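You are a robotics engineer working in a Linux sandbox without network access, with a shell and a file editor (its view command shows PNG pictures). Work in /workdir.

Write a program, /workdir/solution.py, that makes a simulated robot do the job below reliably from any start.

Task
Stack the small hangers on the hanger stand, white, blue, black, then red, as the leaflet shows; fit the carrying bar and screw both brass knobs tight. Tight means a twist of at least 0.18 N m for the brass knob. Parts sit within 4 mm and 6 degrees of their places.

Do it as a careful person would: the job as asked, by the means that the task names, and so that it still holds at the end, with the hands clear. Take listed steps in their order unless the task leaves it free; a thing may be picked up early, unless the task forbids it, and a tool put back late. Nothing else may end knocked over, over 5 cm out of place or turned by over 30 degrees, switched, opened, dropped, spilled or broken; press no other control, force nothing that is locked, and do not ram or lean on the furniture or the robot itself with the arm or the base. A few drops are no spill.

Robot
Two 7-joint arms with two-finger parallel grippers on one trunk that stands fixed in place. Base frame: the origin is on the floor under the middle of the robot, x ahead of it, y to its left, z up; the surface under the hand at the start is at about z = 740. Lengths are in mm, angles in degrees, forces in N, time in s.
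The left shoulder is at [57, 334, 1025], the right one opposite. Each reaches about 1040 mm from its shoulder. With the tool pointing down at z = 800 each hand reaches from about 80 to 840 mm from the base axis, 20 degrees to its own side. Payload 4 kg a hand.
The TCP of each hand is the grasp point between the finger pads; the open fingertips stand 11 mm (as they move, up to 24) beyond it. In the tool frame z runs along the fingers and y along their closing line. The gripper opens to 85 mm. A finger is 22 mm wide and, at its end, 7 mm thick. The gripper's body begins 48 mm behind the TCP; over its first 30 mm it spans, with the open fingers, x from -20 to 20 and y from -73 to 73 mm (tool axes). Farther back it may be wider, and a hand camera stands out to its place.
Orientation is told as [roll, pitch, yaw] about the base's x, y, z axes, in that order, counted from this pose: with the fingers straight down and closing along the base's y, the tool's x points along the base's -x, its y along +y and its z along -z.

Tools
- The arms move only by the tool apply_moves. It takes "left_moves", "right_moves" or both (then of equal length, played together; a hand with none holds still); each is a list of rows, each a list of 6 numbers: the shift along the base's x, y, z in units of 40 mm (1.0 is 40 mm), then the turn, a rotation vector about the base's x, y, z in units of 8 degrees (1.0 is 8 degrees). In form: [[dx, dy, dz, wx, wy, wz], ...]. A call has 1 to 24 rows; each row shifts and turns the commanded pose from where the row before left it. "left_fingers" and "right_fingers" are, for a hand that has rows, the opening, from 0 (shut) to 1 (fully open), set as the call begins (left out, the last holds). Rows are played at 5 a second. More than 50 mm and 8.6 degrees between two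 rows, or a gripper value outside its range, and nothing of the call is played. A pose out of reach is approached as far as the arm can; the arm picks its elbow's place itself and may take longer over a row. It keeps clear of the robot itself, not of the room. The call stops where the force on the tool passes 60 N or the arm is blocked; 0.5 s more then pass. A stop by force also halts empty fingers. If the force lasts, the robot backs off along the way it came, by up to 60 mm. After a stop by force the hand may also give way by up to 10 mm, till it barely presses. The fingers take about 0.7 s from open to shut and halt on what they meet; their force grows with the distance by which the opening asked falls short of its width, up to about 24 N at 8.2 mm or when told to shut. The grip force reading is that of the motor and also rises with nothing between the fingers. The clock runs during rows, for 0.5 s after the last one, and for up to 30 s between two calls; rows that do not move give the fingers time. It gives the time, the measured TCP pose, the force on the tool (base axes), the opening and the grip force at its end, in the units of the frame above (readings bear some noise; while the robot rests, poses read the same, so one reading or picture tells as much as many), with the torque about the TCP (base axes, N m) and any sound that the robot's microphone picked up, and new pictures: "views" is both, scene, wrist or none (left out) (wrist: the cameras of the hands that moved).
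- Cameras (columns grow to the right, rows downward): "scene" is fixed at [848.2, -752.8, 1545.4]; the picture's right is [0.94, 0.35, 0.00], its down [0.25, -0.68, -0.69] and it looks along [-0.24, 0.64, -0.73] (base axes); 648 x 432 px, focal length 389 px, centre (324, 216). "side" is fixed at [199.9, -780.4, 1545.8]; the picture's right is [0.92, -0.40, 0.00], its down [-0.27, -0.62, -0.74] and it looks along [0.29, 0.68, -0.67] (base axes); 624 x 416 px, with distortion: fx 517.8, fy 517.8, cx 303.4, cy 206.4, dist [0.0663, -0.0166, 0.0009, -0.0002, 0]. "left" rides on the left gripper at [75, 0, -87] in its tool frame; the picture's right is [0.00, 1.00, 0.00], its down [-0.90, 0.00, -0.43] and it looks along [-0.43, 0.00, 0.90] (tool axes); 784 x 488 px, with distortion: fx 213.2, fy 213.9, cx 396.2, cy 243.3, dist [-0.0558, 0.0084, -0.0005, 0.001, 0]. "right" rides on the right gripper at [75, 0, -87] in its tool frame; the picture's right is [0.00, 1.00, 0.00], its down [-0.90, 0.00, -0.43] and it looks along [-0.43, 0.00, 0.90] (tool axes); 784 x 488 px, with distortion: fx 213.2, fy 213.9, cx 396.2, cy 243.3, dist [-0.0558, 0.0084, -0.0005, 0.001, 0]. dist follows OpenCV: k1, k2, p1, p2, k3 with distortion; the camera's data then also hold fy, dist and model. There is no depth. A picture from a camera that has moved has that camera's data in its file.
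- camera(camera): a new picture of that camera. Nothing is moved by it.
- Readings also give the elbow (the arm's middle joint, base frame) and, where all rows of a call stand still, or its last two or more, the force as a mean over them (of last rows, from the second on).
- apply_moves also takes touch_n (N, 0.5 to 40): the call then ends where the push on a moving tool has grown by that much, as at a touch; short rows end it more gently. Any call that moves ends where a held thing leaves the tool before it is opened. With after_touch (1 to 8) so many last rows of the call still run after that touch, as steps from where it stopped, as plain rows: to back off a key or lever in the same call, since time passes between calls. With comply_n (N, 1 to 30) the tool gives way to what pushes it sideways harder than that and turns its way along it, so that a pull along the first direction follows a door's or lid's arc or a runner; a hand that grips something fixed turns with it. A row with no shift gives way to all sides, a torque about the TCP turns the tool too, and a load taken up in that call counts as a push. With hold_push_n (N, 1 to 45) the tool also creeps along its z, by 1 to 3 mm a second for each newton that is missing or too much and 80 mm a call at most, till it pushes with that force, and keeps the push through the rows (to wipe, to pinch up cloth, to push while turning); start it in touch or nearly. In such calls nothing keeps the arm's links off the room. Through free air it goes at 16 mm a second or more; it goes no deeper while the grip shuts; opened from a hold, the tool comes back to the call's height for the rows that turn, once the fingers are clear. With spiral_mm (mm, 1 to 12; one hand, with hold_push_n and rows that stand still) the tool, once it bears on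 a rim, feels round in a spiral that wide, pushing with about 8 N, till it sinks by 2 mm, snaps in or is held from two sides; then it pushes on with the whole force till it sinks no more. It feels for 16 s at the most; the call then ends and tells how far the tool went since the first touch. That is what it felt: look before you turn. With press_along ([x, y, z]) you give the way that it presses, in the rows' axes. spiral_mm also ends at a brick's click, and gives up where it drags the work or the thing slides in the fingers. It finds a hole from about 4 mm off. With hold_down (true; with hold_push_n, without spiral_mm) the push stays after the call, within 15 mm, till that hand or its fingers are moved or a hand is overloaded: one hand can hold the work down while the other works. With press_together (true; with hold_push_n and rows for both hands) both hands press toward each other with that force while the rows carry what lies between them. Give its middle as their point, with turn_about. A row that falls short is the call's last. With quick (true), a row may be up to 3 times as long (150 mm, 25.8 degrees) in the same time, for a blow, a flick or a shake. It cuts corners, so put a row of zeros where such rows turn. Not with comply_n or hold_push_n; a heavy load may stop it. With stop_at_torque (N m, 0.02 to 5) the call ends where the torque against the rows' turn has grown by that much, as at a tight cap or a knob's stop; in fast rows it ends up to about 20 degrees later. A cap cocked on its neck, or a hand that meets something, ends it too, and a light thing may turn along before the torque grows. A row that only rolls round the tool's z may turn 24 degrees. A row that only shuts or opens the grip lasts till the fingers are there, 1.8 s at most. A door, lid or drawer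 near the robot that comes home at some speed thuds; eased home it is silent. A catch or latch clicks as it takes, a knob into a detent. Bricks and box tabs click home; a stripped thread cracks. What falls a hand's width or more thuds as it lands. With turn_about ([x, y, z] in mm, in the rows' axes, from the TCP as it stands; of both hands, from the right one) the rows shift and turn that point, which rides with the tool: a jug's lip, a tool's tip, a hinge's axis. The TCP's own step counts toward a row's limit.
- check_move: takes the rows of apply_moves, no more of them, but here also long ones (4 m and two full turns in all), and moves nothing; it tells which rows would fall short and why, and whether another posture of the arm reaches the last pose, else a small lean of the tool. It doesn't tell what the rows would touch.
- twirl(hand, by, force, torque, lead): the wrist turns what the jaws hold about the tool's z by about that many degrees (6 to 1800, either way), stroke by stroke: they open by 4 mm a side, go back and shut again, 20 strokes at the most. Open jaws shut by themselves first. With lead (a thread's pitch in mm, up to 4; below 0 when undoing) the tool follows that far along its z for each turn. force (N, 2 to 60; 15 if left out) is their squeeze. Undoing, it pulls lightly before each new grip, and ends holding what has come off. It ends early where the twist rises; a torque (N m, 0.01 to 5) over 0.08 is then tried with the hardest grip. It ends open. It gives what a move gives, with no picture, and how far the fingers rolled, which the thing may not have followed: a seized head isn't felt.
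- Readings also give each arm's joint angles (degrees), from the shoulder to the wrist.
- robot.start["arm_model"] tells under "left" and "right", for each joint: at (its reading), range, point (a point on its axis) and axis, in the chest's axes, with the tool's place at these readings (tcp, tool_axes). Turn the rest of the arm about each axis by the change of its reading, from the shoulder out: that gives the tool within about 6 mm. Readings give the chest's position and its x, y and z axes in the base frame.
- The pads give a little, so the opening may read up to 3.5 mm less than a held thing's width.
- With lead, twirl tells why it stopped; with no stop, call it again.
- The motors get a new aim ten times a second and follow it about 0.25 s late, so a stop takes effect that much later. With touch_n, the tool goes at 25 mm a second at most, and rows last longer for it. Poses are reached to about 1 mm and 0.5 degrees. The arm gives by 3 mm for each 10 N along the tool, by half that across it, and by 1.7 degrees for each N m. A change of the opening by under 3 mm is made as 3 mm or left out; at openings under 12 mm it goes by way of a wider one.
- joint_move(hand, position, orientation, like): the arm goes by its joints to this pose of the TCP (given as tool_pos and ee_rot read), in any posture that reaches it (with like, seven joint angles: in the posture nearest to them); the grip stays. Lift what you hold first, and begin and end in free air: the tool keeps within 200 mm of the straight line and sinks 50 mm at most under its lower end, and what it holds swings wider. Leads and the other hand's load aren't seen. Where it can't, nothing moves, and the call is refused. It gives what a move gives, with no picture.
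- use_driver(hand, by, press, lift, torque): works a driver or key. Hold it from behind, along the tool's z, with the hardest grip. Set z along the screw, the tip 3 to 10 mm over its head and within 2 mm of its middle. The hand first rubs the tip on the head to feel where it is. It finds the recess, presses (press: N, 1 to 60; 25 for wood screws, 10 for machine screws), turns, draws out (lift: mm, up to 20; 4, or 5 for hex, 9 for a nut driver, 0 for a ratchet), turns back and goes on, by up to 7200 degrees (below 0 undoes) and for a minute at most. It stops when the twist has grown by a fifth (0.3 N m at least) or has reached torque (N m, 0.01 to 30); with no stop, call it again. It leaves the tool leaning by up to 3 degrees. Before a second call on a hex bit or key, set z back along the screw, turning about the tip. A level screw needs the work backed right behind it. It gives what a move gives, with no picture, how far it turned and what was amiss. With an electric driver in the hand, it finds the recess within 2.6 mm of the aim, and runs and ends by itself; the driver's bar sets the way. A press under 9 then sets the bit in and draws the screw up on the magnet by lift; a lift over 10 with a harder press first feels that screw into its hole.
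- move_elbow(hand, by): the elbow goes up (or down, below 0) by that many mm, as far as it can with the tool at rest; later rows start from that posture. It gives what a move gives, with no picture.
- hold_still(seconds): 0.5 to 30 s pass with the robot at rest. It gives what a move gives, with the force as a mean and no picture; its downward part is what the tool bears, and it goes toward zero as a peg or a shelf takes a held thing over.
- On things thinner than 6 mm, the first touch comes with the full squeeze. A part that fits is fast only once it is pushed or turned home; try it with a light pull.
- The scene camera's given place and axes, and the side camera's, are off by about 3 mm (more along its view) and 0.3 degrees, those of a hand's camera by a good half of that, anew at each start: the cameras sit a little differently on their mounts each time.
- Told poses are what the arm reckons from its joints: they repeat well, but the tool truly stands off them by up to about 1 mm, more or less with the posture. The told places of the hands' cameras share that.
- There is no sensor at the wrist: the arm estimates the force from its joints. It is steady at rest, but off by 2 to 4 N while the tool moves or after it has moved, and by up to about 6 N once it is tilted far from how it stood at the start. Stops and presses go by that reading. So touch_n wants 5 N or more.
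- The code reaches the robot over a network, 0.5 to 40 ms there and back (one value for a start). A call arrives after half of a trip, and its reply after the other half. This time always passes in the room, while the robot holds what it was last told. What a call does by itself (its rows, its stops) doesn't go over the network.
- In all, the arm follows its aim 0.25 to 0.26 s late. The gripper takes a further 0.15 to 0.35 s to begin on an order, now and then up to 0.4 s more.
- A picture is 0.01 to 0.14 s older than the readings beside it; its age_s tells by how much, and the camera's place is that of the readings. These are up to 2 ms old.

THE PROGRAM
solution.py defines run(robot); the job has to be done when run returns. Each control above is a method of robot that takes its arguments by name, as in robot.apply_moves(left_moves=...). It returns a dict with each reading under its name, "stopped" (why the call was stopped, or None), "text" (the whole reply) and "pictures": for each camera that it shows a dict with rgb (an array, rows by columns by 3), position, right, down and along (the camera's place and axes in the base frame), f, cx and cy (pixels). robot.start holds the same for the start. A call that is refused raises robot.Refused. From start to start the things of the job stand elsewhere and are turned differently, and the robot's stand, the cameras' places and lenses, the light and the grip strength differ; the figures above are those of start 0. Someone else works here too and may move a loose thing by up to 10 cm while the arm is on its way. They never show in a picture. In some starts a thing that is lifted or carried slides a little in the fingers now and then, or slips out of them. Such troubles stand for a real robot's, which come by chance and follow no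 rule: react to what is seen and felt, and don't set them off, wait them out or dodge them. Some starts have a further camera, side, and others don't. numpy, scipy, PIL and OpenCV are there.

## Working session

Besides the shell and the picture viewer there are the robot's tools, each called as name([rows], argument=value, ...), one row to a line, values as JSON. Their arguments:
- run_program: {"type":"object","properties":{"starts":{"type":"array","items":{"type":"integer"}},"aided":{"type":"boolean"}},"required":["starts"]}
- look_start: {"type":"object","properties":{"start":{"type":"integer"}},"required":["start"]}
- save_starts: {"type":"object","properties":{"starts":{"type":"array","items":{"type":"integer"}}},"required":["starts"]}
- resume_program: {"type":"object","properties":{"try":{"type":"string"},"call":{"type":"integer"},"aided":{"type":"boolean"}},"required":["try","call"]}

Start 0 reads:
time: 0.0
left_tool_pos: [494.2, 302.6, 1079.0]
left_ee_rot: [0.0, -0.1, 0.1]
left_force: [0.0, 0.0, 0.0]
left_ft_torque: [0.0, 0.0, 0.0]
left_finger_gap: 85.3
left_grip_force: 0.0
left_joint angles: [-34.4, 28.1, -62.5, 78.8, 24.8, 87.6, 153.8]
left_elbow: [214.1, 446.1, 1399.0]
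right_tool_pos: [515.9, -170.9, 1041.2]
right_ee_rot: [0.0, -0.1, 0.0]
right_force: [0.0, 0.0, 0.0]
right_ft_torque: [0.0, 0.0, 0.0]
right_finger_gap: 85.3
right_grip_force: 0.0
right_joint angles: [-6.8, 30.7, -44.8, 75.1, 21.3, 82.6, 143.4]
right_elbow: [269.0, -362.0, 1388.9]
chest position: [0.0, -0.1, 1024.8]
chest axes: [[1.0, 0.0, 0.0], [0.0, 1.0, 0.0], [0.0, 0.0, 1.0]]
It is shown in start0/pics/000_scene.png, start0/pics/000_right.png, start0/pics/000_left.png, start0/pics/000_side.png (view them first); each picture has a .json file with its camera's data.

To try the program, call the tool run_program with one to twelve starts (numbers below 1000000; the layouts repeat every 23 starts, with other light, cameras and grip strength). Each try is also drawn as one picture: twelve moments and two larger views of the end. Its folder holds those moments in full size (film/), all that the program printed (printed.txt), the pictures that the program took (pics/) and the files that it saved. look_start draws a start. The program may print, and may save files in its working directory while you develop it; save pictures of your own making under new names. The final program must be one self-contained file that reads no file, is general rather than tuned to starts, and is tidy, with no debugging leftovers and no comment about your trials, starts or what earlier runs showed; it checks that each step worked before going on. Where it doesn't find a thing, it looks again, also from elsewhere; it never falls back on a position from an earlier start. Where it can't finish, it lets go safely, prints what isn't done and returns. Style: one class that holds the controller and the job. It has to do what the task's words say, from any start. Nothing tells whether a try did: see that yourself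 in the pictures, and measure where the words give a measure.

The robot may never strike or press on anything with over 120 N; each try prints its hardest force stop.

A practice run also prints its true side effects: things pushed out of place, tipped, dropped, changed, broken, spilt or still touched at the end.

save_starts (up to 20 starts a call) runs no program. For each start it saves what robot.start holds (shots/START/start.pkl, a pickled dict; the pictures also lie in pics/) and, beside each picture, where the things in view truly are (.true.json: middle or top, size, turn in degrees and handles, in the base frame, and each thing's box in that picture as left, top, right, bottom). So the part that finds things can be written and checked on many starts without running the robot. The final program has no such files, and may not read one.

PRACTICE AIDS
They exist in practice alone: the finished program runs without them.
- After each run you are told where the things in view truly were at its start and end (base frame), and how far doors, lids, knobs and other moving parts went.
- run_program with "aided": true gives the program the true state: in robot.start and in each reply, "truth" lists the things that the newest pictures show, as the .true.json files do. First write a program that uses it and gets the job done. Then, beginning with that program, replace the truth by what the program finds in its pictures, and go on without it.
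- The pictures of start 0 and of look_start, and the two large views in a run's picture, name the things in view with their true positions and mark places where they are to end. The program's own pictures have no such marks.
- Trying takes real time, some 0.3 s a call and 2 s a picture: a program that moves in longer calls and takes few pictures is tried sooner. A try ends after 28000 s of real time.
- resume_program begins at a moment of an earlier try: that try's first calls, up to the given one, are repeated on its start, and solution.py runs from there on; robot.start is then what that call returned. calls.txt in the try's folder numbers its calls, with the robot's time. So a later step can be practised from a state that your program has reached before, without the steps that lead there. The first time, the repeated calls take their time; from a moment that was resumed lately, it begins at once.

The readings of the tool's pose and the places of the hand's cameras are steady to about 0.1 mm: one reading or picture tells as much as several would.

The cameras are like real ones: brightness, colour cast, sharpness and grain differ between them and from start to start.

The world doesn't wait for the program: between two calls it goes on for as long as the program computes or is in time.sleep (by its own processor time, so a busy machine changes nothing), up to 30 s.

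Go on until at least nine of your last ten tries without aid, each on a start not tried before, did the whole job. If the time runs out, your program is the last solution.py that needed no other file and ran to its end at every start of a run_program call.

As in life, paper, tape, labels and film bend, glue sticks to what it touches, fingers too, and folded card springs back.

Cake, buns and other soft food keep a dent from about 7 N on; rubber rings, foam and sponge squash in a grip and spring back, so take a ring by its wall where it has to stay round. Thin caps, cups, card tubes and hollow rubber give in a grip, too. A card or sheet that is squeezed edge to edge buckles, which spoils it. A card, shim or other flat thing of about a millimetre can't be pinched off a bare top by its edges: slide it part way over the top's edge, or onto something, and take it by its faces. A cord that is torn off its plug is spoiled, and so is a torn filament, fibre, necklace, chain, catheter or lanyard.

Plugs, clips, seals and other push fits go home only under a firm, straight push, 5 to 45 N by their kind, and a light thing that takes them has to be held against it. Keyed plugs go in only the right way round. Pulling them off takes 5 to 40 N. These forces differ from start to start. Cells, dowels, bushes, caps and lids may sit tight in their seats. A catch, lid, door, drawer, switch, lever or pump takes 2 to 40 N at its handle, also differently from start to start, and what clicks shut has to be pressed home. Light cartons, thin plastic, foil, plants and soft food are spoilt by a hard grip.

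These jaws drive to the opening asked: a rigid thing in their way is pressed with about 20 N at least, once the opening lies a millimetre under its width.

```bash
cd /workdir; ls -laR . | head -50; for f in start0/pics/*.json; do echo $f; cat $f; echo; done; nproc; free -g; python3 -V
```

```text
.:
total 16
drwxr-xr-x  4 agent agent 4096 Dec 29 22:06 .
drwxr-xr-x 22 root  root  4096 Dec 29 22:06 ..
drwxr-xr-x  2 agent agent 4096 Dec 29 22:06 pics
drwxr-xr-x  3 agent agent 4096 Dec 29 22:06 start0

./pics:
total 8
drwxr-xr-x 2 agent agent 4096 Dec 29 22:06 .
drwxr-xr-x 4 agent agent 4096 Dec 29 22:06 ..

./start0:
total 12
drwxr-xr-x 3 agent agent 4096 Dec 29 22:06 .
drwxr-xr-x 4 agent agent 4096 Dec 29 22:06 ..
drwxr-xr-x 2 agent agent 4096 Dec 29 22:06 pics

./start0/pics:
total 1776
drwxr-xr-x 2 agent agent   4096 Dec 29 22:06 .
drwxr-xr-x 3 agent agent   4096 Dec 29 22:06 ..
-rw-r--r-- 1 agent agent    270 Jan  1  1970 000_left.json
-rw-r--r-- 1 agent agent 469233 Jan  1  1970 000_left.png
-rw-r--r-- 1 agent agent    272 Jan  1  1970 000_right.json
-rw-r--r-- 1 agent agent 459839 Jan  1  1970 000_right.png
-rw-r--r-- 1 agent agent    196 Jan  1  1970 000_scene.json
-rw-r--r-- 1 agent agent 448040 Jan  1  1970 000_scene.png
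-rw-r--r-- 1 agent agent    276 Jan  1  1970 000_side.json
-rw-r--r-- 1 agent agent 408389 Jan  1  1970 000_side.png
start0/pics/000_left.json
{"position": [418.3, 302.4, 1166.4], "right": [0.0006, 1.0, 0.0019], "down": [0.9022, -0.0014, 0.4315], "along": [0.4315, 0.0015, -0.9022], "f": 213.2, "cx": 396.2, "cy": 243.3, "fy": 213.9, "dist": [-0.0558, 0.0084, -0.0005, 0.001, 0], "model": "radial", "age_s": 0.04}
start0/pics/000_right.json
{"position": [440.9, -170.9, 1128.6], "right": [0.0017, 1.0, 0.0014], "down": [0.9023, -0.0022, 0.4312], "along": [0.4312, 0.0006, -0.9023], "f": 213.2, "cx": 396.2, "cy": 243.3, "fy": 213.9, "dist": [-0.0558, 0.0084, -0.0005, 0.001, 0], "model": "radial", "age_s": 0.032}
start0/pics/000_scene.json
{"position": [848.2, -752.8, 1545.4], "right": [0.9382, 0.3461, 0.0], "down": [0.2521, -0.6833, -0.6853], "along": [-0.2372, 0.6429, -0.7283], "f": 388.8, "cx": 324.0, "cy": 216.0, "age_s": 0.046}
start0/pics/000_side.json
{"position": [199.9, -780.4, 1545.8], "right": [0.9183, -0.3959, 0.0], "down": [-0.2654, -0.6155, -0.7421], "along": [0.2938, 0.6815, -0.6703], "f": 517.8, "cx": 303.4, "cy": 206.4, "fy": 517.8, "dist": [0.0663, -0.0166, 0.0009, -0.0002, 0], "model": "radial", "age_s": 0.045}
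2
               total        used        free      shared  buff/cache   available
Mem:               3           0           3           0           0           3
Swap:              0           0           0
Python 3.13.15
```

View /workdir/start0/pics/000_scene.png

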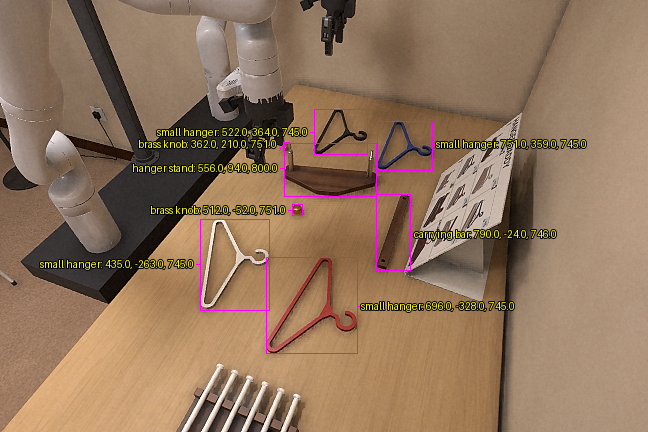

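View /workdir/start0/pics/000_right.png

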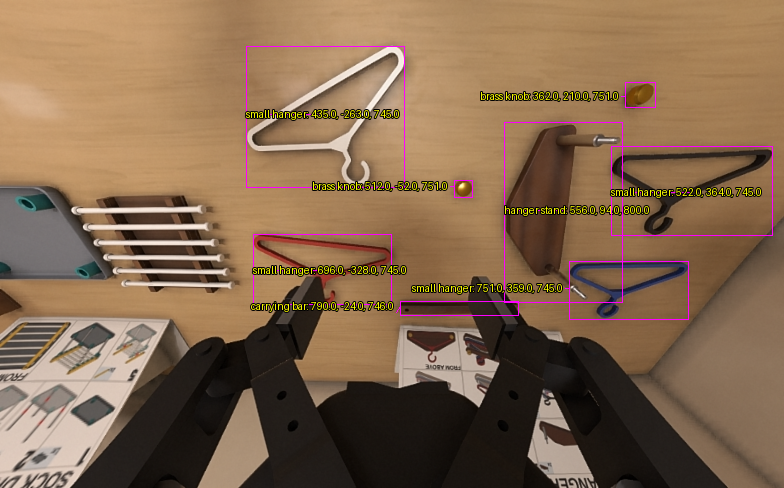

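View /workdir/start0/pics/000_left.png

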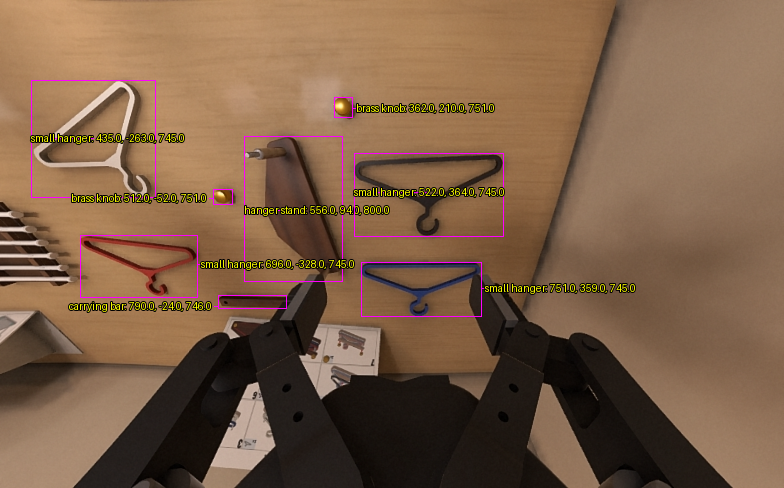

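View /workdir/start0/pics/000_side.png

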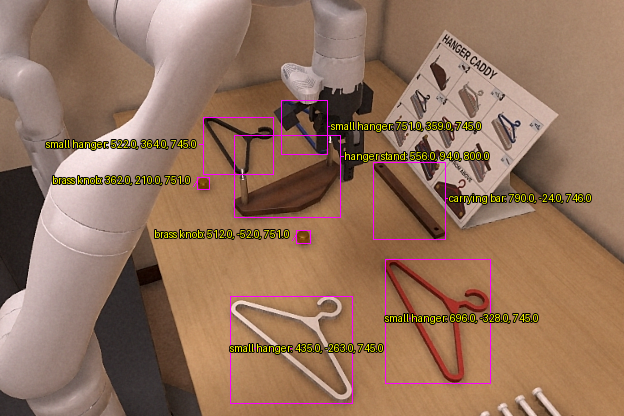

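save_starts(starts=[0,1,2,3,4,5,6,7,8,9,10,11,12,13,14,15,16,17,18,19])

```text
shots/0: start.pkl, pics/000_scene.true.json, pics/000_right.true.json, pics/000_left.true.json, pics/000_side.true.json
shots/1: start.pkl, pics/000_scene.true.json, pics/000_right.true.json, pics/000_left.true.json, pics/000_side.true.json
shots/2: start.pkl, pics/000_scene.true.json, pics/000_right.true.json, pics/000_left.true.json, pics/000_side.true.json
shots/3: start.pkl, pics/000_scene.true.json, pics/000_right.true.json, pics/000_left.true.json, pics/000_side.true.json
shots/4: start.pkl, pics/000_scene.true.json, pics/000_right.true.json, pics/000_left.true.json, pics/000_side.true.json
shots/5: start.pkl, pics/000_scene.true.json, pics/000_right.true.json, pics/000_left.true.json, pics/000_side.true.json
shots/6: start.pkl, pics/000_scene.true.json, pics/000_right.true.json, pics/000_left.true.json, pics/000_side.true.json
shots/7: start.pkl, pics/000_scene.true.json, pics/000_right.true.json, pics/000_left.true.json, pics/000_side.true.json
shots/8: start.pkl, pics/000_scene.true.json, pics/000_right.true.json, pics/000_left.true.json, pics/000_side.true.json
shots/9: start.pkl, pics/000_scene.true.json, pics/000_right.true.json, pics/000_left.true.json, pics/000_side.true.json
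shots/10: start.pkl, pics/000_scene.true.json, pics/000_right.true.json, pics/000_left.true.json, pics/000_side.true.json
shots/11: start.pkl, pics/000_scene.true.json, pics/000_right.true.json, pics/000_left.true.json, pics/000_side.true.json
shots/12: start.pkl, pics/000_scene.true.json, pics/000_right.true.json, pics/000_left.true.json, pics/000_side.true.json
shots/13: start.pkl, pics/000_scene.true.json, pics/000_right.true.json, pics/000_left.true.json, pics/000_side.true.json
shots/14: start.pkl, pics/000_scene.true.json, pics/000_right.true.json, pics/000_left.true.json, pics/000_side.true.json
shots/15: start.pkl, pics/000_scene.true.json, pics/000_right.true.json, pics/000_left.true.json, pics/000_side.true.json
shots/16: start.pkl, pics/000_scene.true.json, pics/000_right.true.json, pics/000_left.true.json, pics/000_side.true.json
shots/17: start.pkl, pics/000_scene.true.json, pics/000_right.true.json, pics/000_left.true.json, pics/000_side.true.json
shots/18: start.pkl, pics/000_scene.true.json, pics/000_right.true.json, pics/000_left.true.json, pics/000_side.true.json
shots/19: start.pkl, pics/000_scene.true.json, pics/000_right.true.json, pics/000_left.true.json, pics/000_side.true.json
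```

save_starts(starts=[20,21,22])

```text
shots/20: start.pkl, pics/000_scene.true.json, pics/000_right.true.json, pics/000_left.true.json, pics/000_side.true.json
shots/21: start.pkl, pics/000_scene.true.json, pics/000_right.true.json, pics/000_left.true.json, pics/000_side.true.json
shots/22: start.pkl, pics/000_scene.true.json, pics/000_right.true.json, pics/000_left.true.json, pics/000_side.true.json
```

```bash
cd /workdir; ls shots/0/pics; cat shots/0/pics/000_scene.true.json; echo; python3 -c "
import pickle,numpy as np
d=pickle.load(open('shots/0/start.pkl','rb'))
for k,v in d.items():
    if k=='pictures':
        for c,p in v.items(): print(c,{a:(b if a!='rgb' else b.shape) for a,b in p.items()})
    else: print(k,':',v)
"; pip list 2>/dev/null
```

```text
000_left.json
000_left.png
000_left.true.json
000_right.json
000_right.png
000_right.true.json
000_scene.json
000_scene.png
000_scene.true.json
000_side.json
000_side.png
000_side.true.json
{"time_s": 0.0, "things": [{"name": "hanger stand", "centre": [556.0, 94.0, 800.0], "size": [286.0, 108.0, 121.0], "yaw": -168.0, "tilt": 0, "foot_top_z": [740.0, 861.0], "box": [284, 143, 376, 196]}, {"name": "small hanger", "centre": [435.0, -263.0, 745.0], "size": [278.0, 155.0, 10.0], "yaw": -65.0, "tilt": 0, "foot_top_z": [740.0, 750.0], "box": [200, 219, 269, 310]}, {"name": "small hanger", "centre": [751.0, 359.0, 745.0], "size": [278.0, 155.0, 10.0], "yaw": -90.0, "tilt": 0, "foot_top_z": [740.0, 750.0], "box": [377, 121, 432, 170]}, {"name": "small hanger", "centre": [522.0, 364.0, 745.0], "size": [278.0, 155.0, 10.0], "yaw": -87.0, "tilt": 0, "foot_top_z": [740.0, 750.0], "box": [314, 109, 367, 154]}, {"name": "small hanger", "centre": [696.0, -328.0, 745.0], "size": [278.0, 155.0, 10.0], "yaw": -97.0, "tilt":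 0, "foot_top_z": [740.0, 750.0], "box": [266, 257, 357, 353]}, {"name": "carrying bar", "centre": [790.0, -24.0, 746.0], "size": [276.0, 26.0, 13.0], "yaw": -90.0, "tilt": 0, "foot_top_z": [740.0, 753.0], "box": [376, 194, 410, 270]}, {"name": "brass knob", "centre": [362.0, 210.0, 751.0], "size": [28.0, 28.0, 23.0], "yaw": -121.0, "tilt": 0, "foot_top_z": [740.0, 763.0], "box": [283, 142, 289, 151]}, {"name": "brass knob", "centre": [512.0, -52.0, 751.0], "size": [28.0, 28.0, 23.0], "yaw": 39.0, "tilt": 0, "foot_top_z": [740.0, 763.0], "box": [292, 204, 302, 215]}]}
stopped : None
text : time: 0.0
left_tool_pos: [494.2, 302.6, 1079.0]
left_ee_rot: [0.0, -0.1, 0.1]
left_force: [0.0, 0.0, 0.0]
left_ft_torque: [0.0, 0.0, 0.0]
left_finger_gap: 85.3
left_grip_force: 0.0
left_joint angles: [-34.4, 28.1, -62.5, 78.8, 24.8, 87.6, 153.8]
left_elbow: [214.1, 446.1, 1399.0]
right_tool_pos: [515.9, -170.9, 1041.2]
right_ee_rot: [0.0, -0.1, 0.0]
right_force: [0.0, 0.0, 0.0]
right_ft_torque: [0.0, 0.0, 0.0]
right_finger_gap: 85.3
right_grip_force: 0.0
right_joint angles: [-6.8, 30.7, -44.8, 75.1, 21.3, 82.6, 143.4]
right_elbow: [269.0, -362.0, 1388.9]
chest position: [0.0, -0.1, 1024.8]
chest axes: [[1.0, 0.0, 0.0], [0.0, 1.0, 0.0], [0.0, 0.0, 1.0]]
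time : 0.0
left_tool_pos : [494.2, 302.6, 1079.0]
left_ee_rot : [0.0, -0.1, 0.1]
left_force : [0.0, 0.0, 0.0]
left_ft_torque : [0.0, 0.0, 0.0]
left_finger_gap : 85.3
left_grip_force : 0.0
left_joint angles : [-34.4, 28.1, -62.5, 78.8, 24.8, 87.6, 153.8]
left_elbow : [214.1, 446.1, 1399.0]
right_tool_pos : [515.9, -170.9, 1041.2]
right_ee_rot : [0.0, -0.1, 0.0]
right_force : [0.0, 0.0, 0.0]
right_ft_torque : [0.0, 0.0, 0.0]
right_finger_gap : 85.3
right_grip_force : 0.0
right_joint angles : [-6.8, 30.7, -44.8, 75.1, 21.3, 82.6, 143.4]
right_elbow : [269.0, -362.0, 1388.9]
chest position : [0.0, -0.1, 1024.8]
chest axes : [[1.0, 0.0, 0.0], [0.0, 1.0, 0.0], [0.0, 0.0, 1.0]]
scene {'position': array([ 848.2, -752.8, 1545.4]), 'right': array([0.9382, 0.3461, 0.    ]), 'down': array([ 0.2521, -0.6833, -0.6853]), 'along': array([-0.2372,  0.6429, -0.7283]), 'f': 388.8, 'cx': 324.0, 'cy': 216.0, 'age_s': 0.046, 'rgb': (432, 648, 3)}
right {'position': array([ 440.9, -170.9, 1128.6]), 'right': array([0.0017, 1.    , 0.0014]), 'down': array([ 0.9023, -0.0022,  0.4312]), 'along': array([ 4.312e-01,  6.000e-04, -9.023e-01]), 'f': 213.2, 'cx': 396.2, 'cy': 243.3, 'fy': 213.9, 'dist': array([-0.0558,  0.0084, -0.0005,  0.001 ,  0.    ]), 'model': 'radial', 'age_s': 0.032, 'rgb': (488, 784, 3)}
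left {'position': array([ 418.3,  302.4, 1166.4]), 'right': array([6.0e-04, 1.0e+00, 1.9e-03]), 'down': array([ 0.9022, -0.0014,  0.4315]), 'along': array([ 0.4315,  0.0015, -0.9022]), 'f': 213.2, 'cx': 396.2, 'cy': 243.3, 'fy': 213.9, 'dist': array([-0.0558,  0.0084, -0.0005,  0.001 ,  0.    ]), 'model': 'radial', 'age_s': 0.04, 'rgb': (488, 784, 3)}
side {'position': array([ 199.9, -780.4, 1545.8]), 'right': array([ 0.9183, -0.3959,  0.    ]), 'down': array([-0.2654, -0.6155, -0.7421]), 'along': array([ 0.2938,  0.6815, -0.6703]), 'f': 517.8, 'cx': 303.4, 'cy': 206.4, 'fy': 517.8, 'dist': array([ 0.0663, -0.0166,  0.0009, -0.0002,  0.    ]), 'model': 'radial', 'age_s': 0.045, 'rgb': (416, 624, 3)}
arm_model : {'left': {'at': [-34.37, 28.09, -62.45, 78.75, 24.76, 87.55, 153.81], 'range': [[-175.0, 175.0], [-126.0, 126.0], [-175.0, 175.0], [2.0, 145.0], [-175.0, 175.0], [-117.0, 117.0], [-175.0, 175.0]], 'point': [[60.0, 330.0, -128.4], [57.0, 334.4, 0.0], [135.1, 395.6, 185.6], [214.4, 446.3, 373.9], [399.0, 349.3, 367.9], [493.9, 302.5, 363.5], [494.1, 302.5, 196.0]], 'axis': [[0.0, 0.0, -1.0], [-0.5645, 0.8254, 0.0], [0.3886, 0.2658, 0.8822], [0.3846, 0.8233, -0.4175], [0.897, -0.4401, -0.0415], [0.4405, 0.8978, 0.0012], [0.0016, 0.0005, -1.0]], 'slides': [False, False, False, False, False, False, False], 'tcp': [494.3, 302.5, 54.0], 'tool_axes': [[-1.0, -0.0009, -0.0016], [-0.0009, 1.0, 0.0005], [0.0016, 0.0005, -1.0]]}, 'right': {'at': [-6.8, 30.72, -44.85, 75.06, 21.33, 82.56, 143.38], 'range': [[-175.0, 175.0], [-126.0, 126.0], [-175.0, 175.0], [2.0, 145.0], [-175.0, 175.0], [-117.0, 117.0], [-175.0, 175.0]], 'point': [[60.0, -330.0, -128.4], [59.4, -335.3, 0.0], [165.3, -354.4, 180.9], [268.8, -362.2, 364.0], [431.4, -234.0, 339.5], [515.6, -171.2, 325.9], [515.7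, -171.0, 158.5]], 'axis': [[0.0, 0.0, 1.0], [0.1184, 0.993, 0.0], [-0.5073, 0.0605, -0.8597], [-0.5181, 0.7758, 0.3603], [-0.7961, -0.5913, 0.1284], [-0.5963, 0.8028, -0.0005], [-0.0011, -0.0002, 1.0]], 'slides': [False, False, False, False, False, False, False], 'tcp': [515.9, -171.0, 16.4], 'tool_axes': [[-1.0, 0.0002, -0.0011], [0.0002, 1.0, 0.0002], [0.0011, 0.0002, -1.0]]}}
```

```bash
cd /workdir; mkdir -p tmp; cat > tmp/sheet.py <<'E'
import pickle,numpy as np,cv2
ims=[]
for s in range(23):
    d=pickle.load(open(f'shots/{s}/start.pkl','rb'))
    print(s,[(c,p['rgb'].shape[:2],round(p['f'])) for c,p in d['pictures'].items()], d['pictures']['scene']['position'],d['left_tool_pos'],d['right_tool_pos'])
    im=cv2.resize(d['pictures']['scene']['rgb'][:,:,::-1],(648,432)).copy()
    cv2.putText(im,str(s),(10,30),0,1,(0,255,0),2)
    ims.append(im)
ims.append(ims[0]*0)
for k in range(4):
    cv2.imwrite(f'tmp/sheet{k}.png',np.vstack([np.hstack(ims[6*k+3*r:6*k+3*r+3]) for r in range(2)]))
E
python3 tmp/sheet.py
```

```text
0 [('scene', (432, 648), 389), ('right', (488, 784), 213), ('left', (488, 784), 213), ('side', (416, 624), 518)] [ 848.2 -752.8 1545.4] [494.2, 302.6, 1079.0] [515.9, -170.9, 1041.2]
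1 [('scene', (432, 648), 594), ('right', (488, 784), 213), ('left', (488, 784), 213), ('side', (416, 624), 383)] [  112.  -1203.1  2055.9] [423.0, 180.2, 1094.1] [510.3, -188.2, 1044.5]
2 [('scene', (432, 648), 494), ('right', (488, 784), 213), ('left', (488, 784), 213), ('side', (416, 624), 553)] [ 494.  -938.3 1493.8] [508.7, 190.2, 1026.5] [509.7, -189.9, 1023.7]
3 [('scene', (432, 648), 405), ('right', (488, 784), 213), ('left', (488, 784), 213), ('side', (416, 624), 553)] [ 810.2 -659.3 1563.9] [497.8, 333.8, 1010.8] [533.6, -103.4, 987.3]
4 [('scene', (432, 648), 517), ('right', (488, 784), 213), ('left', (488, 784), 213), ('side', (416, 624), 380)] [ 162.6 -699.9 1567.4] [507.4, 196.6, 1045.5] [444.4, -117.9, 1085.6]
5 [('scene', (432, 648), 547), ('right', (488, 784), 213), ('left', (488, 784), 213), ('side', (416, 624), 553)] [  882.9 -1146.4  1758.1] [483.5, 248.4, 1040.7] [505.5, -282.6, 1011.3]
6 [('scene', (432, 648), 400), ('right', (488, 784), 213), ('left', (488, 784), 213), ('side', (416, 624), 553)] [ 969.9 -478.1 1678.2] [490.1, 234.0, 1064.0] [444.1, -119.4, 1089.9]
7 [('scene', (432, 648), 428), ('right', (488, 784), 213), ('left', (488, 784), 213), ('side', (416, 624), 422)] [ 378.  -761.4 1631.7] [549.2, 302.5, 990.1] [517.9, -164.2, 1011.3]
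8 [('scene', (432, 648), 594), ('right', (488, 784), 213), ('left', (488, 784), 213), ('side', (416, 624), 496)] [ 152.1 -895.4 1836. ] [434.2, 328.5, 1059.3] [446.0, -112.3, 1078.1]
9 [('scene', (432, 648), 445), ('right', (488, 784), 213), ('left', (488, 784), 213), ('side', (416, 624), 553)] [ 977.6  482.2 1706.1] [518.0, 298.7, 1034.3] [497.2, -220.6, 1045.9]
10 [('scene', (432, 648), 594), ('right', (488, 784), 213), ('left', (488, 784), 213), ('side', (416, 624), 388)] [  112.6 -1171.7  1689.4] [516.7, 168.4, 1025.4] [458.5, -292.0, 1075.3]
11 [('scene', (432, 648), 594), ('right', (488, 784), 213), ('left', (488, 784), 213), ('side', (416, 624), 388)] [  150.5 -1060.3  1704.4] [529.5, 258.4, 1012.9] [506.8, -196.5, 1038.3]
12 [('scene', (432, 648), 594), ('right', (488, 784), 213), ('left', (488, 784), 213), ('side', (416, 624), 519)] [  203.7 -1096.7  1644.5] [522.2, 318.2, 1028.8] [432.4, -157.9, 1063.5]
13 [('scene', (432, 648), 566), ('right', (488, 784), 213), ('left', (488, 784), 213), ('side', (416, 624), 487)] [ 445.8 -883.1 1944.3] [496.9, 295.4, 1052.9] [512.3, -181.7, 989.6]
14 [('scene', (432, 648), 411), ('right', (488, 784), 213), ('left', (488, 784), 213), ('side', (416, 624), 517)] [ 901.6 -650.7 1533.5] [483.2, 248.6, 1006.6] [531.0, -117.3, 990.5]
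15 [('scene', (432, 648), 568), ('right', (488, 784), 213), ('left', (488, 784), 213), ('side', (416, 624), 505)] [ 211.9 -846.8 1485.6] [516.2, 169.2, 1014.1] [514.7, -173.3, 1039.7]
16 [('scene', (432, 648), 594), ('right', (488, 784), 213), ('left', (488, 784), 213), ('side', (416, 624), 553)] [  106.7 -1179.6  1683.9] [522.1, 153.0, 1023.2] [497.2, -219.4, 1031.4]
17 [('scene', (432, 648), 594), ('right', (488, 784), 213), ('left', (488, 784), 213), ('side', (416, 624), 417)] [  869.3 -1230.5  1617.7] [497.7, 217.4, 993.6] [483.1, -249.2, 995.0]
18 [('scene', (432, 648), 401), ('right', (488, 784), 213), ('left', (488, 784), 213), ('side', (416, 624), 470)] [ 739.5 -655.  1703.1] [511.8, 182.7, 991.3] [468.5, -276.2, 1016.3]
19 [('scene', (432, 648), 452), ('right', (488, 784), 213), ('left', (488, 784), 213), ('side', (416, 624), 355)] [ 156.4  458.4 1787.7] [492.0, 230.4, 1009.4] [515.7, -171.9, 1021.9]
20 [('scene', (432, 648), 594), ('right', (488, 784), 213), ('left', (488, 784), 213), ('side', (416, 624), 370)] [ 171.  -711.2 1577.7] [490.8, 232.6, 1070.3] [443.4, -120.8, 1060.8]
21 [('scene', (432, 648), 594), ('right', (488, 784), 213), ('left', (488, 784), 213), ('side', (416, 624), 370)] [ 263.7 -934.4 1872.3] [513.1, 179.7, 1026.5] [430.4, -161.2, 1071.6]
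22 [('scene', (432, 648), 411), ('right', (488, 784), 213), ('left', (488, 784), 213), ('side', (416, 624), 553)] [ 954.1 -573.5 1650.7] [503.3, 204.0, 993.8] [428.6, -166.6, 1091.4]
```

View /workdir/tmp/sheet0.png

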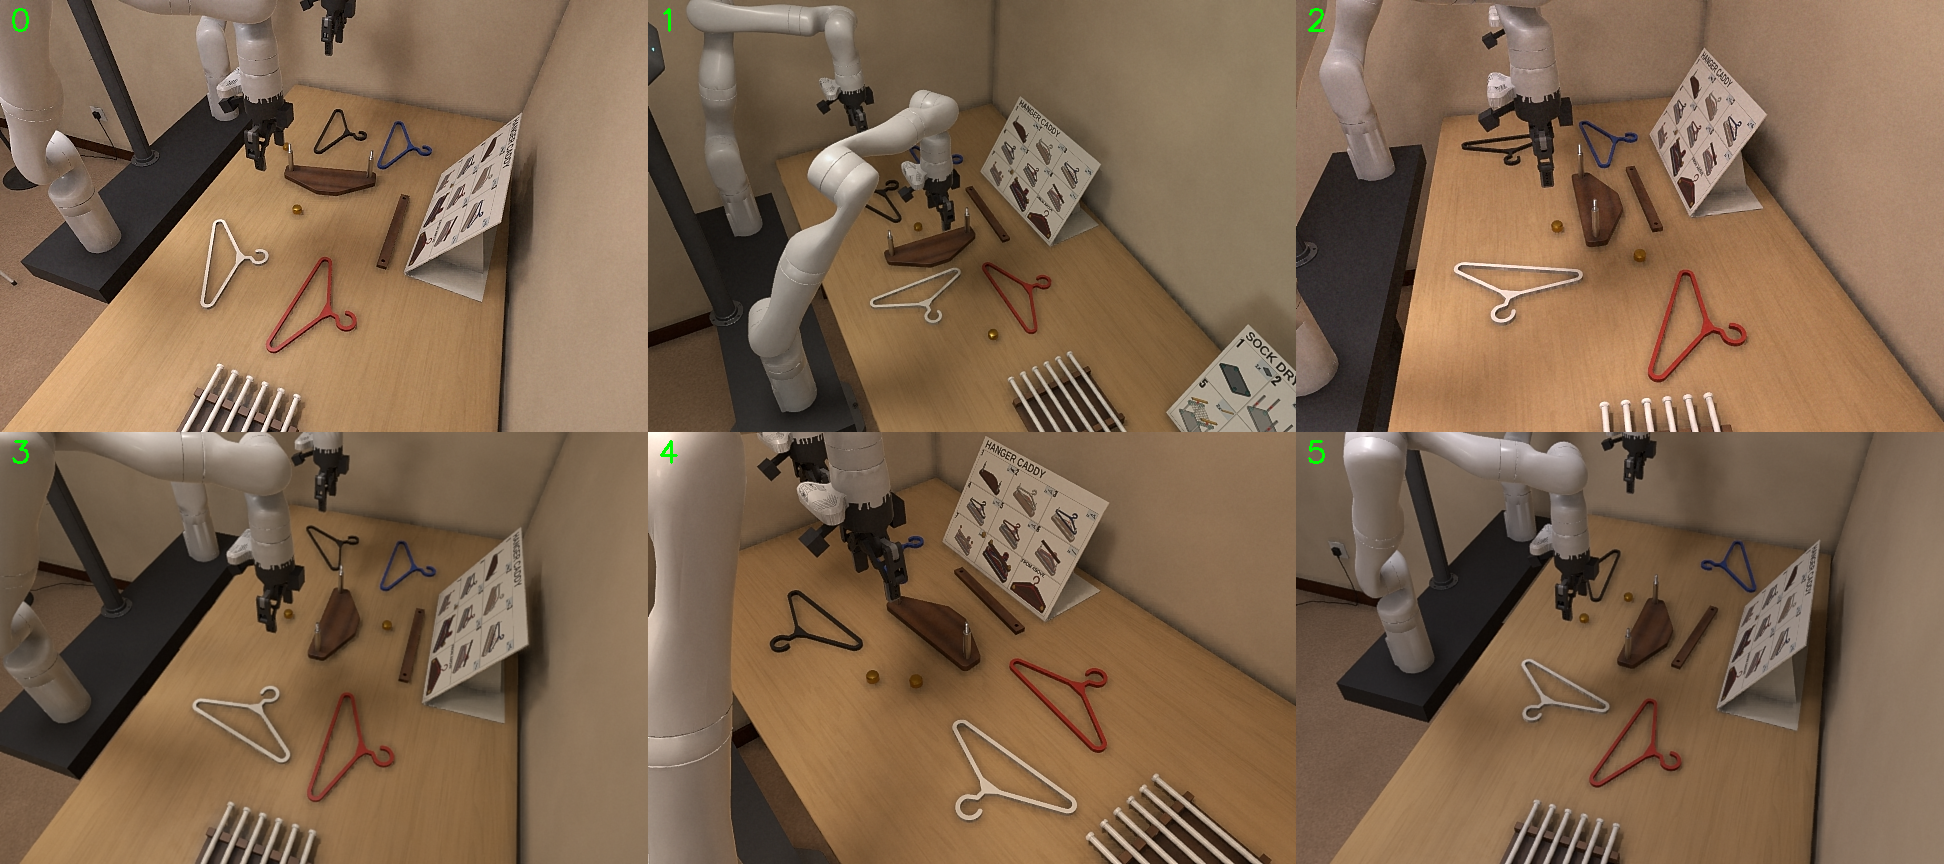

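View /workdir/tmp/sheet1.png

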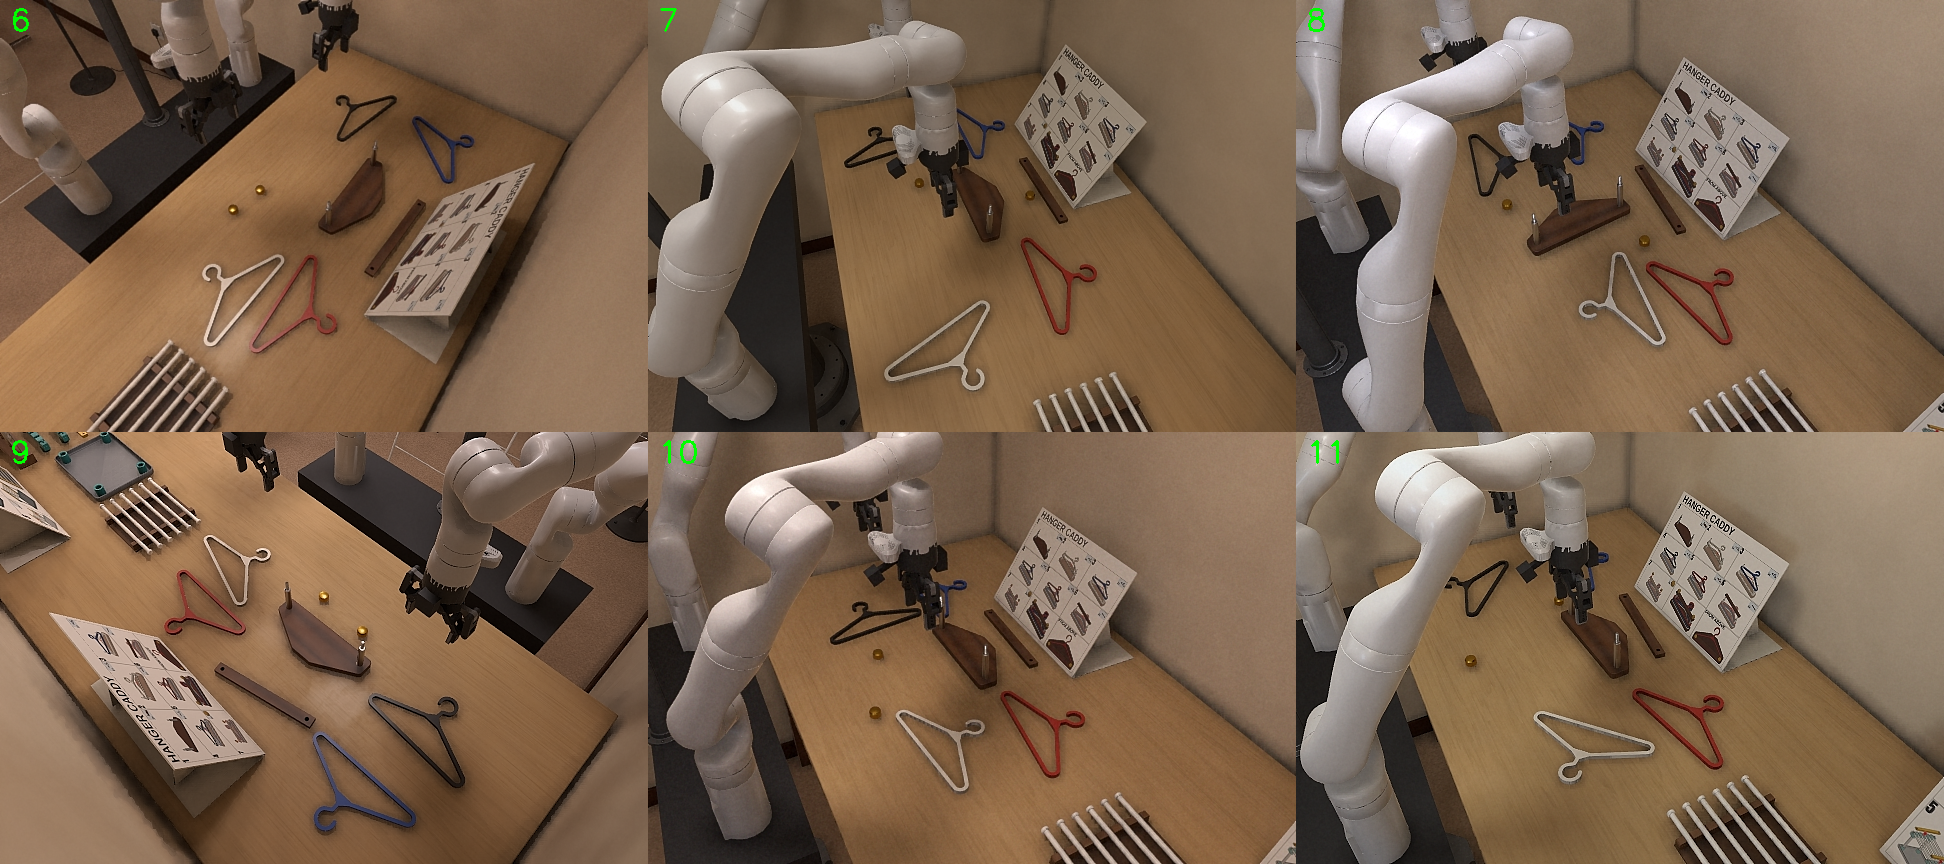

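```bash
cd /workdir; cat > tmp/truth.py <<'E'
import json,glob
def truth(s):
    T={}
    for f in glob.glob(f'/workdir/shots/{s}/pics/*.true.json'):
        for t in json.load(open(f))['things']:
            T[(t['name'],tuple(t['centre']))]=t
    return list(T.values())
if __name__=='__main__':
    for s in range(23):
        T=truth(s)
        T.sort(key=lambda t:t['name'])
        print(s,' | '.join(f"{t['name'].split()[-1][:3]} {t['centre'][0]:.0f},{t['centre'][1]:.0f},{t['yaw']:.0f}" for t in T))
        print('    ',sorted(set((t['name'],tuple(t['size']),tuple(t['foot_top_z']),t['tilt']) for t in T)))
E
python3 tmp/truth.py | cut -c1-330
```

```text
0 kno 362,210,-121 | kno 512,-52,39 | bar 790,-24,-90 | sta 556,94,-168 | han 435,-263,-65 | han 751,359,-90 | han 522,364,-87 | han 696,-328,-97
     [('brass knob', (28.0, 28.0, 23.0), (740.0, 763.0), 0), ('carrying bar', (276.0, 26.0, 13.0), (740.0, 753.0), 0), ('hanger stand', (286.0, 108.0, 121.0), (740.0, 861.0), 0), ('small hanger', (278.0, 155.0, 10.0), (740.0, 750.0), 0)]
1 kno 544,83,-69 | kno 570,-385,107 | bar 771,51,-91 | sta 548,-35,178 | han 450,-203,-178 | han 748,355,-90 | han 494,293,-62 | han 731,-282,-89
     [('brass knob', (28.0, 28.0, 23.0), (740.0, 763.0), 0), ('carrying bar', (276.0, 26.0, 13.0), (740.0, 753.0), 0), ('hanger stand', (286.0, 108.0, 121.0), (740.0, 861.0), 0), ('small hanger', (278.0, 155.0, 10.0), (740.0, 750.0), 0)]
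2 kno 694,-161,6 | kno 526,-23,-2 | bar 755,61,-89 | sta 638,40,-90 | han 411,-214,164 | han 734,366,-85 | han 426,366,-177 | han 771,-375,-119
     [('brass knob', (28.0, 28.0, 23.0), (740.0, 763.0), 0), ('carrying bar', (276.0, 26.0, 13.0), (740.0, 753.0), 0), ('hanger stand', (286.0, 108.0, 121.0), (740.0, 861.0), 0), ('small hanger', (278.0, 155.0, 10.0), (740.0, 750.0), 0)]
3 kno 730,170,106 | kno 446,127,135 | bar 810,130,-90 | sta 599,137,-88 | han 492,-204,-14 | han 751,466,-91 | han 479,526,-51 | han 751,-226,-90
     [('brass knob', (28.0, 28.0, 23.0), (740.0, 763.0), 0), ('carrying bar', (276.0, 26.0, 13.0), (740.0, 753.0), 0), ('hanger stand', (286.0, 108.0, 121.0), (740.0, 861.0), 0), ('small hanger', (278.0, 155.0, 10.0), (740.0, 750.0), 0)]
4 kno 454,-5,-131 | kno 518,-72,-113 | bar 811,44,-96 | sta 660,35,-86 | han 482,-353,100 | han 759,365,-94 | han 401,225,97 | han 770,-294,-94
     [('brass knob', (28.0, 28.0, 23.0), (740.0, 763.0), 0), ('carrying bar', (276.0, 26.0, 13.0), (740.0, 753.0), 0), ('hanger stand', (286.0, 108.0, 121.0), (740.0, 861.0), 0), ('small hanger', (278.0, 155.0, 10.0), (740.0, 750.0), 0)]
5 kno 516,94,102 | kno 425,-39,-154 | bar 743,-7,-101 | sta 625,-41,-92 | han 446,-352,161 | han 762,360,108 | han 352,187,94 | han 723,-422,-102
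     [('brass knob', (28.0, 28.0, 23.0), (740.0, 763.0), 0), ('carrying bar', (276.0, 26.0, 13.0), (740.0, 753.0), 0), ('hanger stand', (286.0, 108.0, 121.0), (740.0, 861.0), 0), ('small hanger', (278.0, 155.0, 10.0), (740.0, 750.0), 0)]
6 kno 423,-30,143 | kno 406,-126,-50 | bar 818,69,-91 | sta 672,113,-87 | han 545,-298,90 | han 788,454,-40 | han 455,415,80 | han 748,-241,-84
     [('brass knob', (28.0, 28.0, 23.0), (740.0, 763.0), 0), ('carrying bar', (276.0, 26.0, 13.0), (740.0, 753.0), 0), ('hanger stand', (286.0, 108.0, 121.0), (740.0, 861.0), 0), ('small hanger', (278.0, 155.0, 10.0), (740.0, 750.0), 0)]
7 kno 527,159,78 | kno 817,6,-106 | bar 865,27,-89 | sta 682,34,-89 | han 473,-390,-159 | han 798,355,-90 | han 456,400,9 | han 791,-276,-95
     [('brass knob', (28.0, 28.0, 23.0), (740.0, 763.0), 0), ('carrying bar', (276.0, 26.0, 13.0), (740.0, 753.0), 0), ('hanger stand', (286.0, 108.0, 121.0), (740.0, 861.0), 0), ('small hanger', (278.0, 155.0, 10.0), (740.0, 750.0), 0)]
8 kno 449,246,171 | kno 698,-43,74 | bar 816,78,-97 | sta 580,111,4 | han 538,-168,80 | han 764,448,-92 | han 503,439,-102 | han 750,-237,-82
     [('brass knob', (28.0, 28.0, 23.0), (740.0, 763.0), 0), ('carrying bar', (276.0, 26.0, 13.0), (740.0, 753.0), 0), ('hanger stand', (286.0, 108.0, 121.0), (740.0, 861.0), 0), ('small hanger', (278.0, 155.0, 10.0), (740.0, 750.0), 0)]
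9 kno 468,-30,54 | kno 475,118,-13 | bar 768,72,-76 | sta 584,58,-88 | han 538,-279,72 | han 804,370,-88 | han 536,394,87 | han 752,-237,-90
     [('brass knob', (28.0, 28.0, 23.0), (740.0, 763.0), 0), ('carrying bar', (276.0, 26.0, 13.0), (740.0, 753.0), 0), ('hanger stand', (286.0, 108.0, 121.0), (740.0, 861.0), 0), ('small hanger', (278.0, 155.0, 10.0), (740.0, 750.0), 0)]
10 kno 379,-172,9 | kno 463,35,-35 | bar 810,-51,-94 | sta 687,-65,-90 | han 507,-323,-84 | han 759,262,-90 | han 505,231,5 | han 724,-390,-98
     [('brass knob', (28.0, 28.0, 23.0), (740.0, 763.0), 0), ('carrying bar', (276.0, 26.0, 13.0), (740.0, 753.0), 0), ('hanger stand', (286.0, 108.0, 121.0), (740.0, 861.0), 0), ('small hanger', (278.0, 155.0, 10.0), (740.0, 750.0), 0)]
11 kno 638,209,-179 | kno 346,75,-38 | bar 789,18,-98 | sta 672,7,-88 | han 463,-309,131 | han 793,364,-86 | han 441,412,51 | han 736,-325,-81
     [('brass knob', (28.0, 28.0, 23.0), (740.0, 763.0), 0), ('carrying bar', (276.0, 26.0, 13.0), (740.0, 753.0), 0), ('hanger stand', (286.0, 108.0, 121.0), (740.0, 861.0), 0), ('small hanger', (278.0, 155.0, 10.0), (740.0, 750.0), 0)]
12 kno 563,70,82 | kno 556,-23,72 | bar 813,26,-91 | sta 693,30,88 | han 482,-228,-6 | han 747,355,-90 | han 433,393,89 | han 774,-304,-73
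     [('brass knob', (28.0, 28.0, 23.0), (740.0, 763.0), 0), ('carrying bar', (276.0, 26.0, 13.0), (740.0, 753.0), 0), ('hanger stand', (286.0, 108.0, 121.0), (740.0, 861.0), 0), ('small hanger', (278.0, 155.0, 10.0), (740.0, 750.0), 0)]
13 kno 451,22,175 | kno 409,206,34 | bar 798,93,-99 | sta 611,101,-94 | han 454,-302,161 | han 746,429,-83 | han 463,493,62 | han 734,-269,-84
     [('brass knob', (28.0, 28.0, 23.0), (740.0, 763.0), 0), ('carrying bar', (276.0, 26.0, 13.0), (740.0, 753.0), 0), ('hanger stand', (286.0, 108.0, 121.0), (740.0, 861.0), 0), ('small hanger', (278.0, 155.0, 10.0), (740.0, 750.0), 0)]
14 kno 497,89,-115 | kno 399,88,-141 | bar 769,105,-88 | sta 604,85,-96 | han 467,-252,9 | han 730,429,-100 | han 435,444,81 | han 737,-241,-89
     [('brass knob', (28.0, 28.0, 23.0), (740.0, 763.0), 0), ('carrying bar', (276.0, 26.0, 13.0), (740.0, 753.0), 0), ('hanger stand', (286.0, 108.0, 121.0), (740.0, 861.0), 0), ('small hanger', (278.0, 155.0, 10.0), (740.0, 750.0), 0)]
15 kno 461,-101,-112 | kno 625,-176,85 | bar 842,16,-69 | sta 577,36,5 | han 530,-371,173 | han 794,342,-87 | han 530,321,-11 | han 794,-354,-100
     [('brass knob', (28.0, 28.0, 23.0), (740.0, 763.0), 0), ('carrying bar', (276.0, 26.0, 13.0), (740.0, 753.0), 0), ('hanger stand', (286.0, 108.0, 121.0), (740.0, 861.0), 0), ('small hanger', (278.0, 155.0, 10.0), (740.0, 750.0), 0)]
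16 kno 534,141,-27 | kno 473,-38,66 | bar 758,-68,-93 | sta 610,-67,-84 | han 544,-447,-86 | han 736,275,-88 | han 437,362,-38 | han 753,-418,-91
     [('brass knob', (28.0, 28.0, 23.0), (740.0, 763.0), 0), ('carrying bar', (276.0, 26.0, 13.0), (740.0, 753.0), 0), ('hanger stand', (286.0, 108.0, 121.0), (740.0, 861.0), 0), ('small hanger', (278.0, 155.0, 10.0), (740.0, 750.0), 0)]
17 kno 569,21,-39 | kno 368,-162,38 | bar 857,-14,-87 | sta 690,-4,-94 | han 579,-319,-88 | han 778,313,-98 | han 426,332,7 | han 801,-365,-72
     [('brass knob', (28.0, 28.0, 23.0), (740.0, 763.0), 0), ('carrying bar', (276.0, 26.0, 13.0), (740.0, 753.0), 0), ('hanger stand', (286.0, 108.0, 121.0), (740.0, 861.0), 0), ('small hanger', (278.0, 155.0, 10.0), (740.0, 750.0), 0)]
18 kno 570,-30,0 | kno 529,-91,-16 | bar 784,-80,-88 | sta 660,-54,-91 | han 400,-339,159 | han 765,269,-105 | han 492,290,67 | han 659,-397,-91
     [('brass knob', (28.0, 28.0, 23.0), (740.0, 763.0), 0), ('carrying bar', (276.0, 26.0, 13.0), (740.0, 753.0), 0), ('hanger stand', (286.0, 108.0, 121.0), (740.0, 861.0), 0), ('small hanger', (278.0, 155.0, 10.0), (740.0, 750.0), 0)]
19 kno 532,-125,90 | kno 602,-287,83 | bar 739,1,-79 | sta 514,9,165 | han 415,-324,-108 | han 784,391,-103 | han 427,302,126 | han 749,-355,-86
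     [('brass knob', (28.0, 28.0, 23.0), (740.0, 763.0), 0), ('carrying bar', (276.0, 26.0, 13.0), (740.0, 753.0), 0), ('hanger stand', (286.0, 108.0, 121.0), (740.0, 861.0), 0), ('small hanger', (278.0, 155.0, 10.0), (740.0, 750.0), 0)]
20 kno 497,28,128 | kno 491,122,173 | bar 759,-8,-76 | sta 619,48,-90 | han 423,-174,80 | han 731,355,-87 | han 382,345,83 | han 659,-347,-107
     [('brass knob', (28.0, 28.0, 23.0), (740.0, 763.0), 0), ('carrying bar', (276.0, 26.0, 13.0), (740.0, 753.0), 0), ('hanger stand', (286.0, 108.0, 121.0), (740.0, 861.0), 0), ('small hanger', (278.0, 155.0, 10.0), (740.0, 750.0), 0)]
21 kno 577,84,-113 | kno 561,-54,-175 | bar 813,0,-101 | sta 688,-23,-93 | han 500,-350,137 | han 794,310,-90 | han 533,305,-43 | han 768,-336,-85
     [('brass knob', (28.0, 28.0, 23.0), (740.0, 763.0), 0), ('carrying bar', (276.0, 26.0, 13.0), (740.0, 753.0), 0), ('hanger stand', (286.0, 108.0, 121.0), (740.0, 861.0), 0), ('small hanger', (278.0, 155.0, 10.0), (740.0, 750.0), 0)]
22 kno 492,90,-83 | kno 545,84,-142 | bar 784,30,-104 | sta 551,-27,-173 | han 462,-201,1 | han 750,358,-89 | han 473,375,9 | han 774,-278,-86
     [('brass knob', (28.0, 28.0, 23.0), (740.0, 763.0), 0), ('carrying bar', (276.0, 26.0, 13.0), (740.0, 753.0), 0), ('hanger stand', (286.0, 108.0, 121.0), (740.0, 861.0), 0), ('small hanger', (278.0, 155.0, 10.0), (740.0, 750.0), 0)]
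```

```bash
cd /workdir; cat > tmp/base.py <<'E'
import numpy as np, cv2, pickle
from scipy.spatial.transform import Rotation as Rot
R0=np.diag([-1.,1,-1])
def rot(rpy): return Rot.from_euler('xyz',rpy,degrees=True).as_matrix()@R0
class B:
    def __init__(s,robot):
        s.r=robot; s.last=robot.start; s.n=0
        s.cmd={h:s.pose(h) for h in('left','right')}
    def pose(s,h): return np.array(s.last[h+'_tool_pos'],float),rot(s.last[h+'_ee_rot'])
    def go(s,h,p,rpy,fing=None,step=40,astep=8,**k):
        p0,Ra=s.pose(h); R=rot(rpy)
        d=np.array(p,float)-p0; w=Rot.from_matrix(R@Ra.T).as_rotvec(degrees=True)
        n=int(max(1,np.ceil(np.linalg.norm(d)/step),np.ceil(np.linalg.norm(w)/astep)))
        rows=[list(d/n/40)+list(w/n/8)]*n
        while rows:
            a={h+'_moves':rows[:24]}; rows=rows[24:]
            if fing is not None: a[h+'_fingers']=fing
            s.last=s.r.apply_moves(**a,**k)
            if s.last['stopped']: print('STOP',s.last['stopped']); break
        print(h,'->',np.round(p,1),rpy,'got',s.last[h+'_tool_pos'],s.last[h+'_ee_rot'],'F',s.last[h+'_force'],'gap',s.last[h+'_finger_gap'],s.last[h+'_grip_force'],'q',s.last[h+'_joint angles'],'t',s.last['time'])
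    def pic(s,h,name):
        r=s.r.camera(camera=h)
        p=r['pictures'][h]
        pickle.dump(p,open(name+'.pkl','wb')); cv2.imwrite(name+'.png',p['rgb'][:,:,::-1])
        return r
E
cat tmp/base.py > solution.py; cat >> solution.py <<'E'
def run(robot):
    b=B(robot)
    print(robot.start['truth'])
    b.go('left',[450,450,1079],[0,0,0])
    b.go('right',[760,-30,950],[0,-35,0])
    r=b.pic('right','leaf1'); print(r['text']); print(r.keys())
    b.go('right',[840,-30,960],[0,-35,0])
    b.pic('right','leaf2')
    b.go('right',[760,-30,950],[0,0,0])
    b.go('right',[790,-24,830],[0,0,0])
    b.pic('right','bar')
    b.go('right',[700,-100,950],[0,0,0])
    b.go('right',[512,-52,900],[0,0,0])
    b.go('right',[512,-52,800],[0,0,0])
    b.pic('right','knob')
    b.go('right',[480,-263,900],[0,0,0])
    b.go('right',[480,-263,830],[0,0,25])
    b.pic('right','white')
    b.go('right',[556,-50,950],[0,0,0])
    b.go('right',[556,94,920],[0,0,90])
    b.pic('right','stand')
    b.go('right',[440,85,900],[0,0,90])
    b.pic('right','stand2')
    b.go('right',[440,85,900],[0,0,0])
    b.pic('right','stand3')
E
```

```text
(no output)
```

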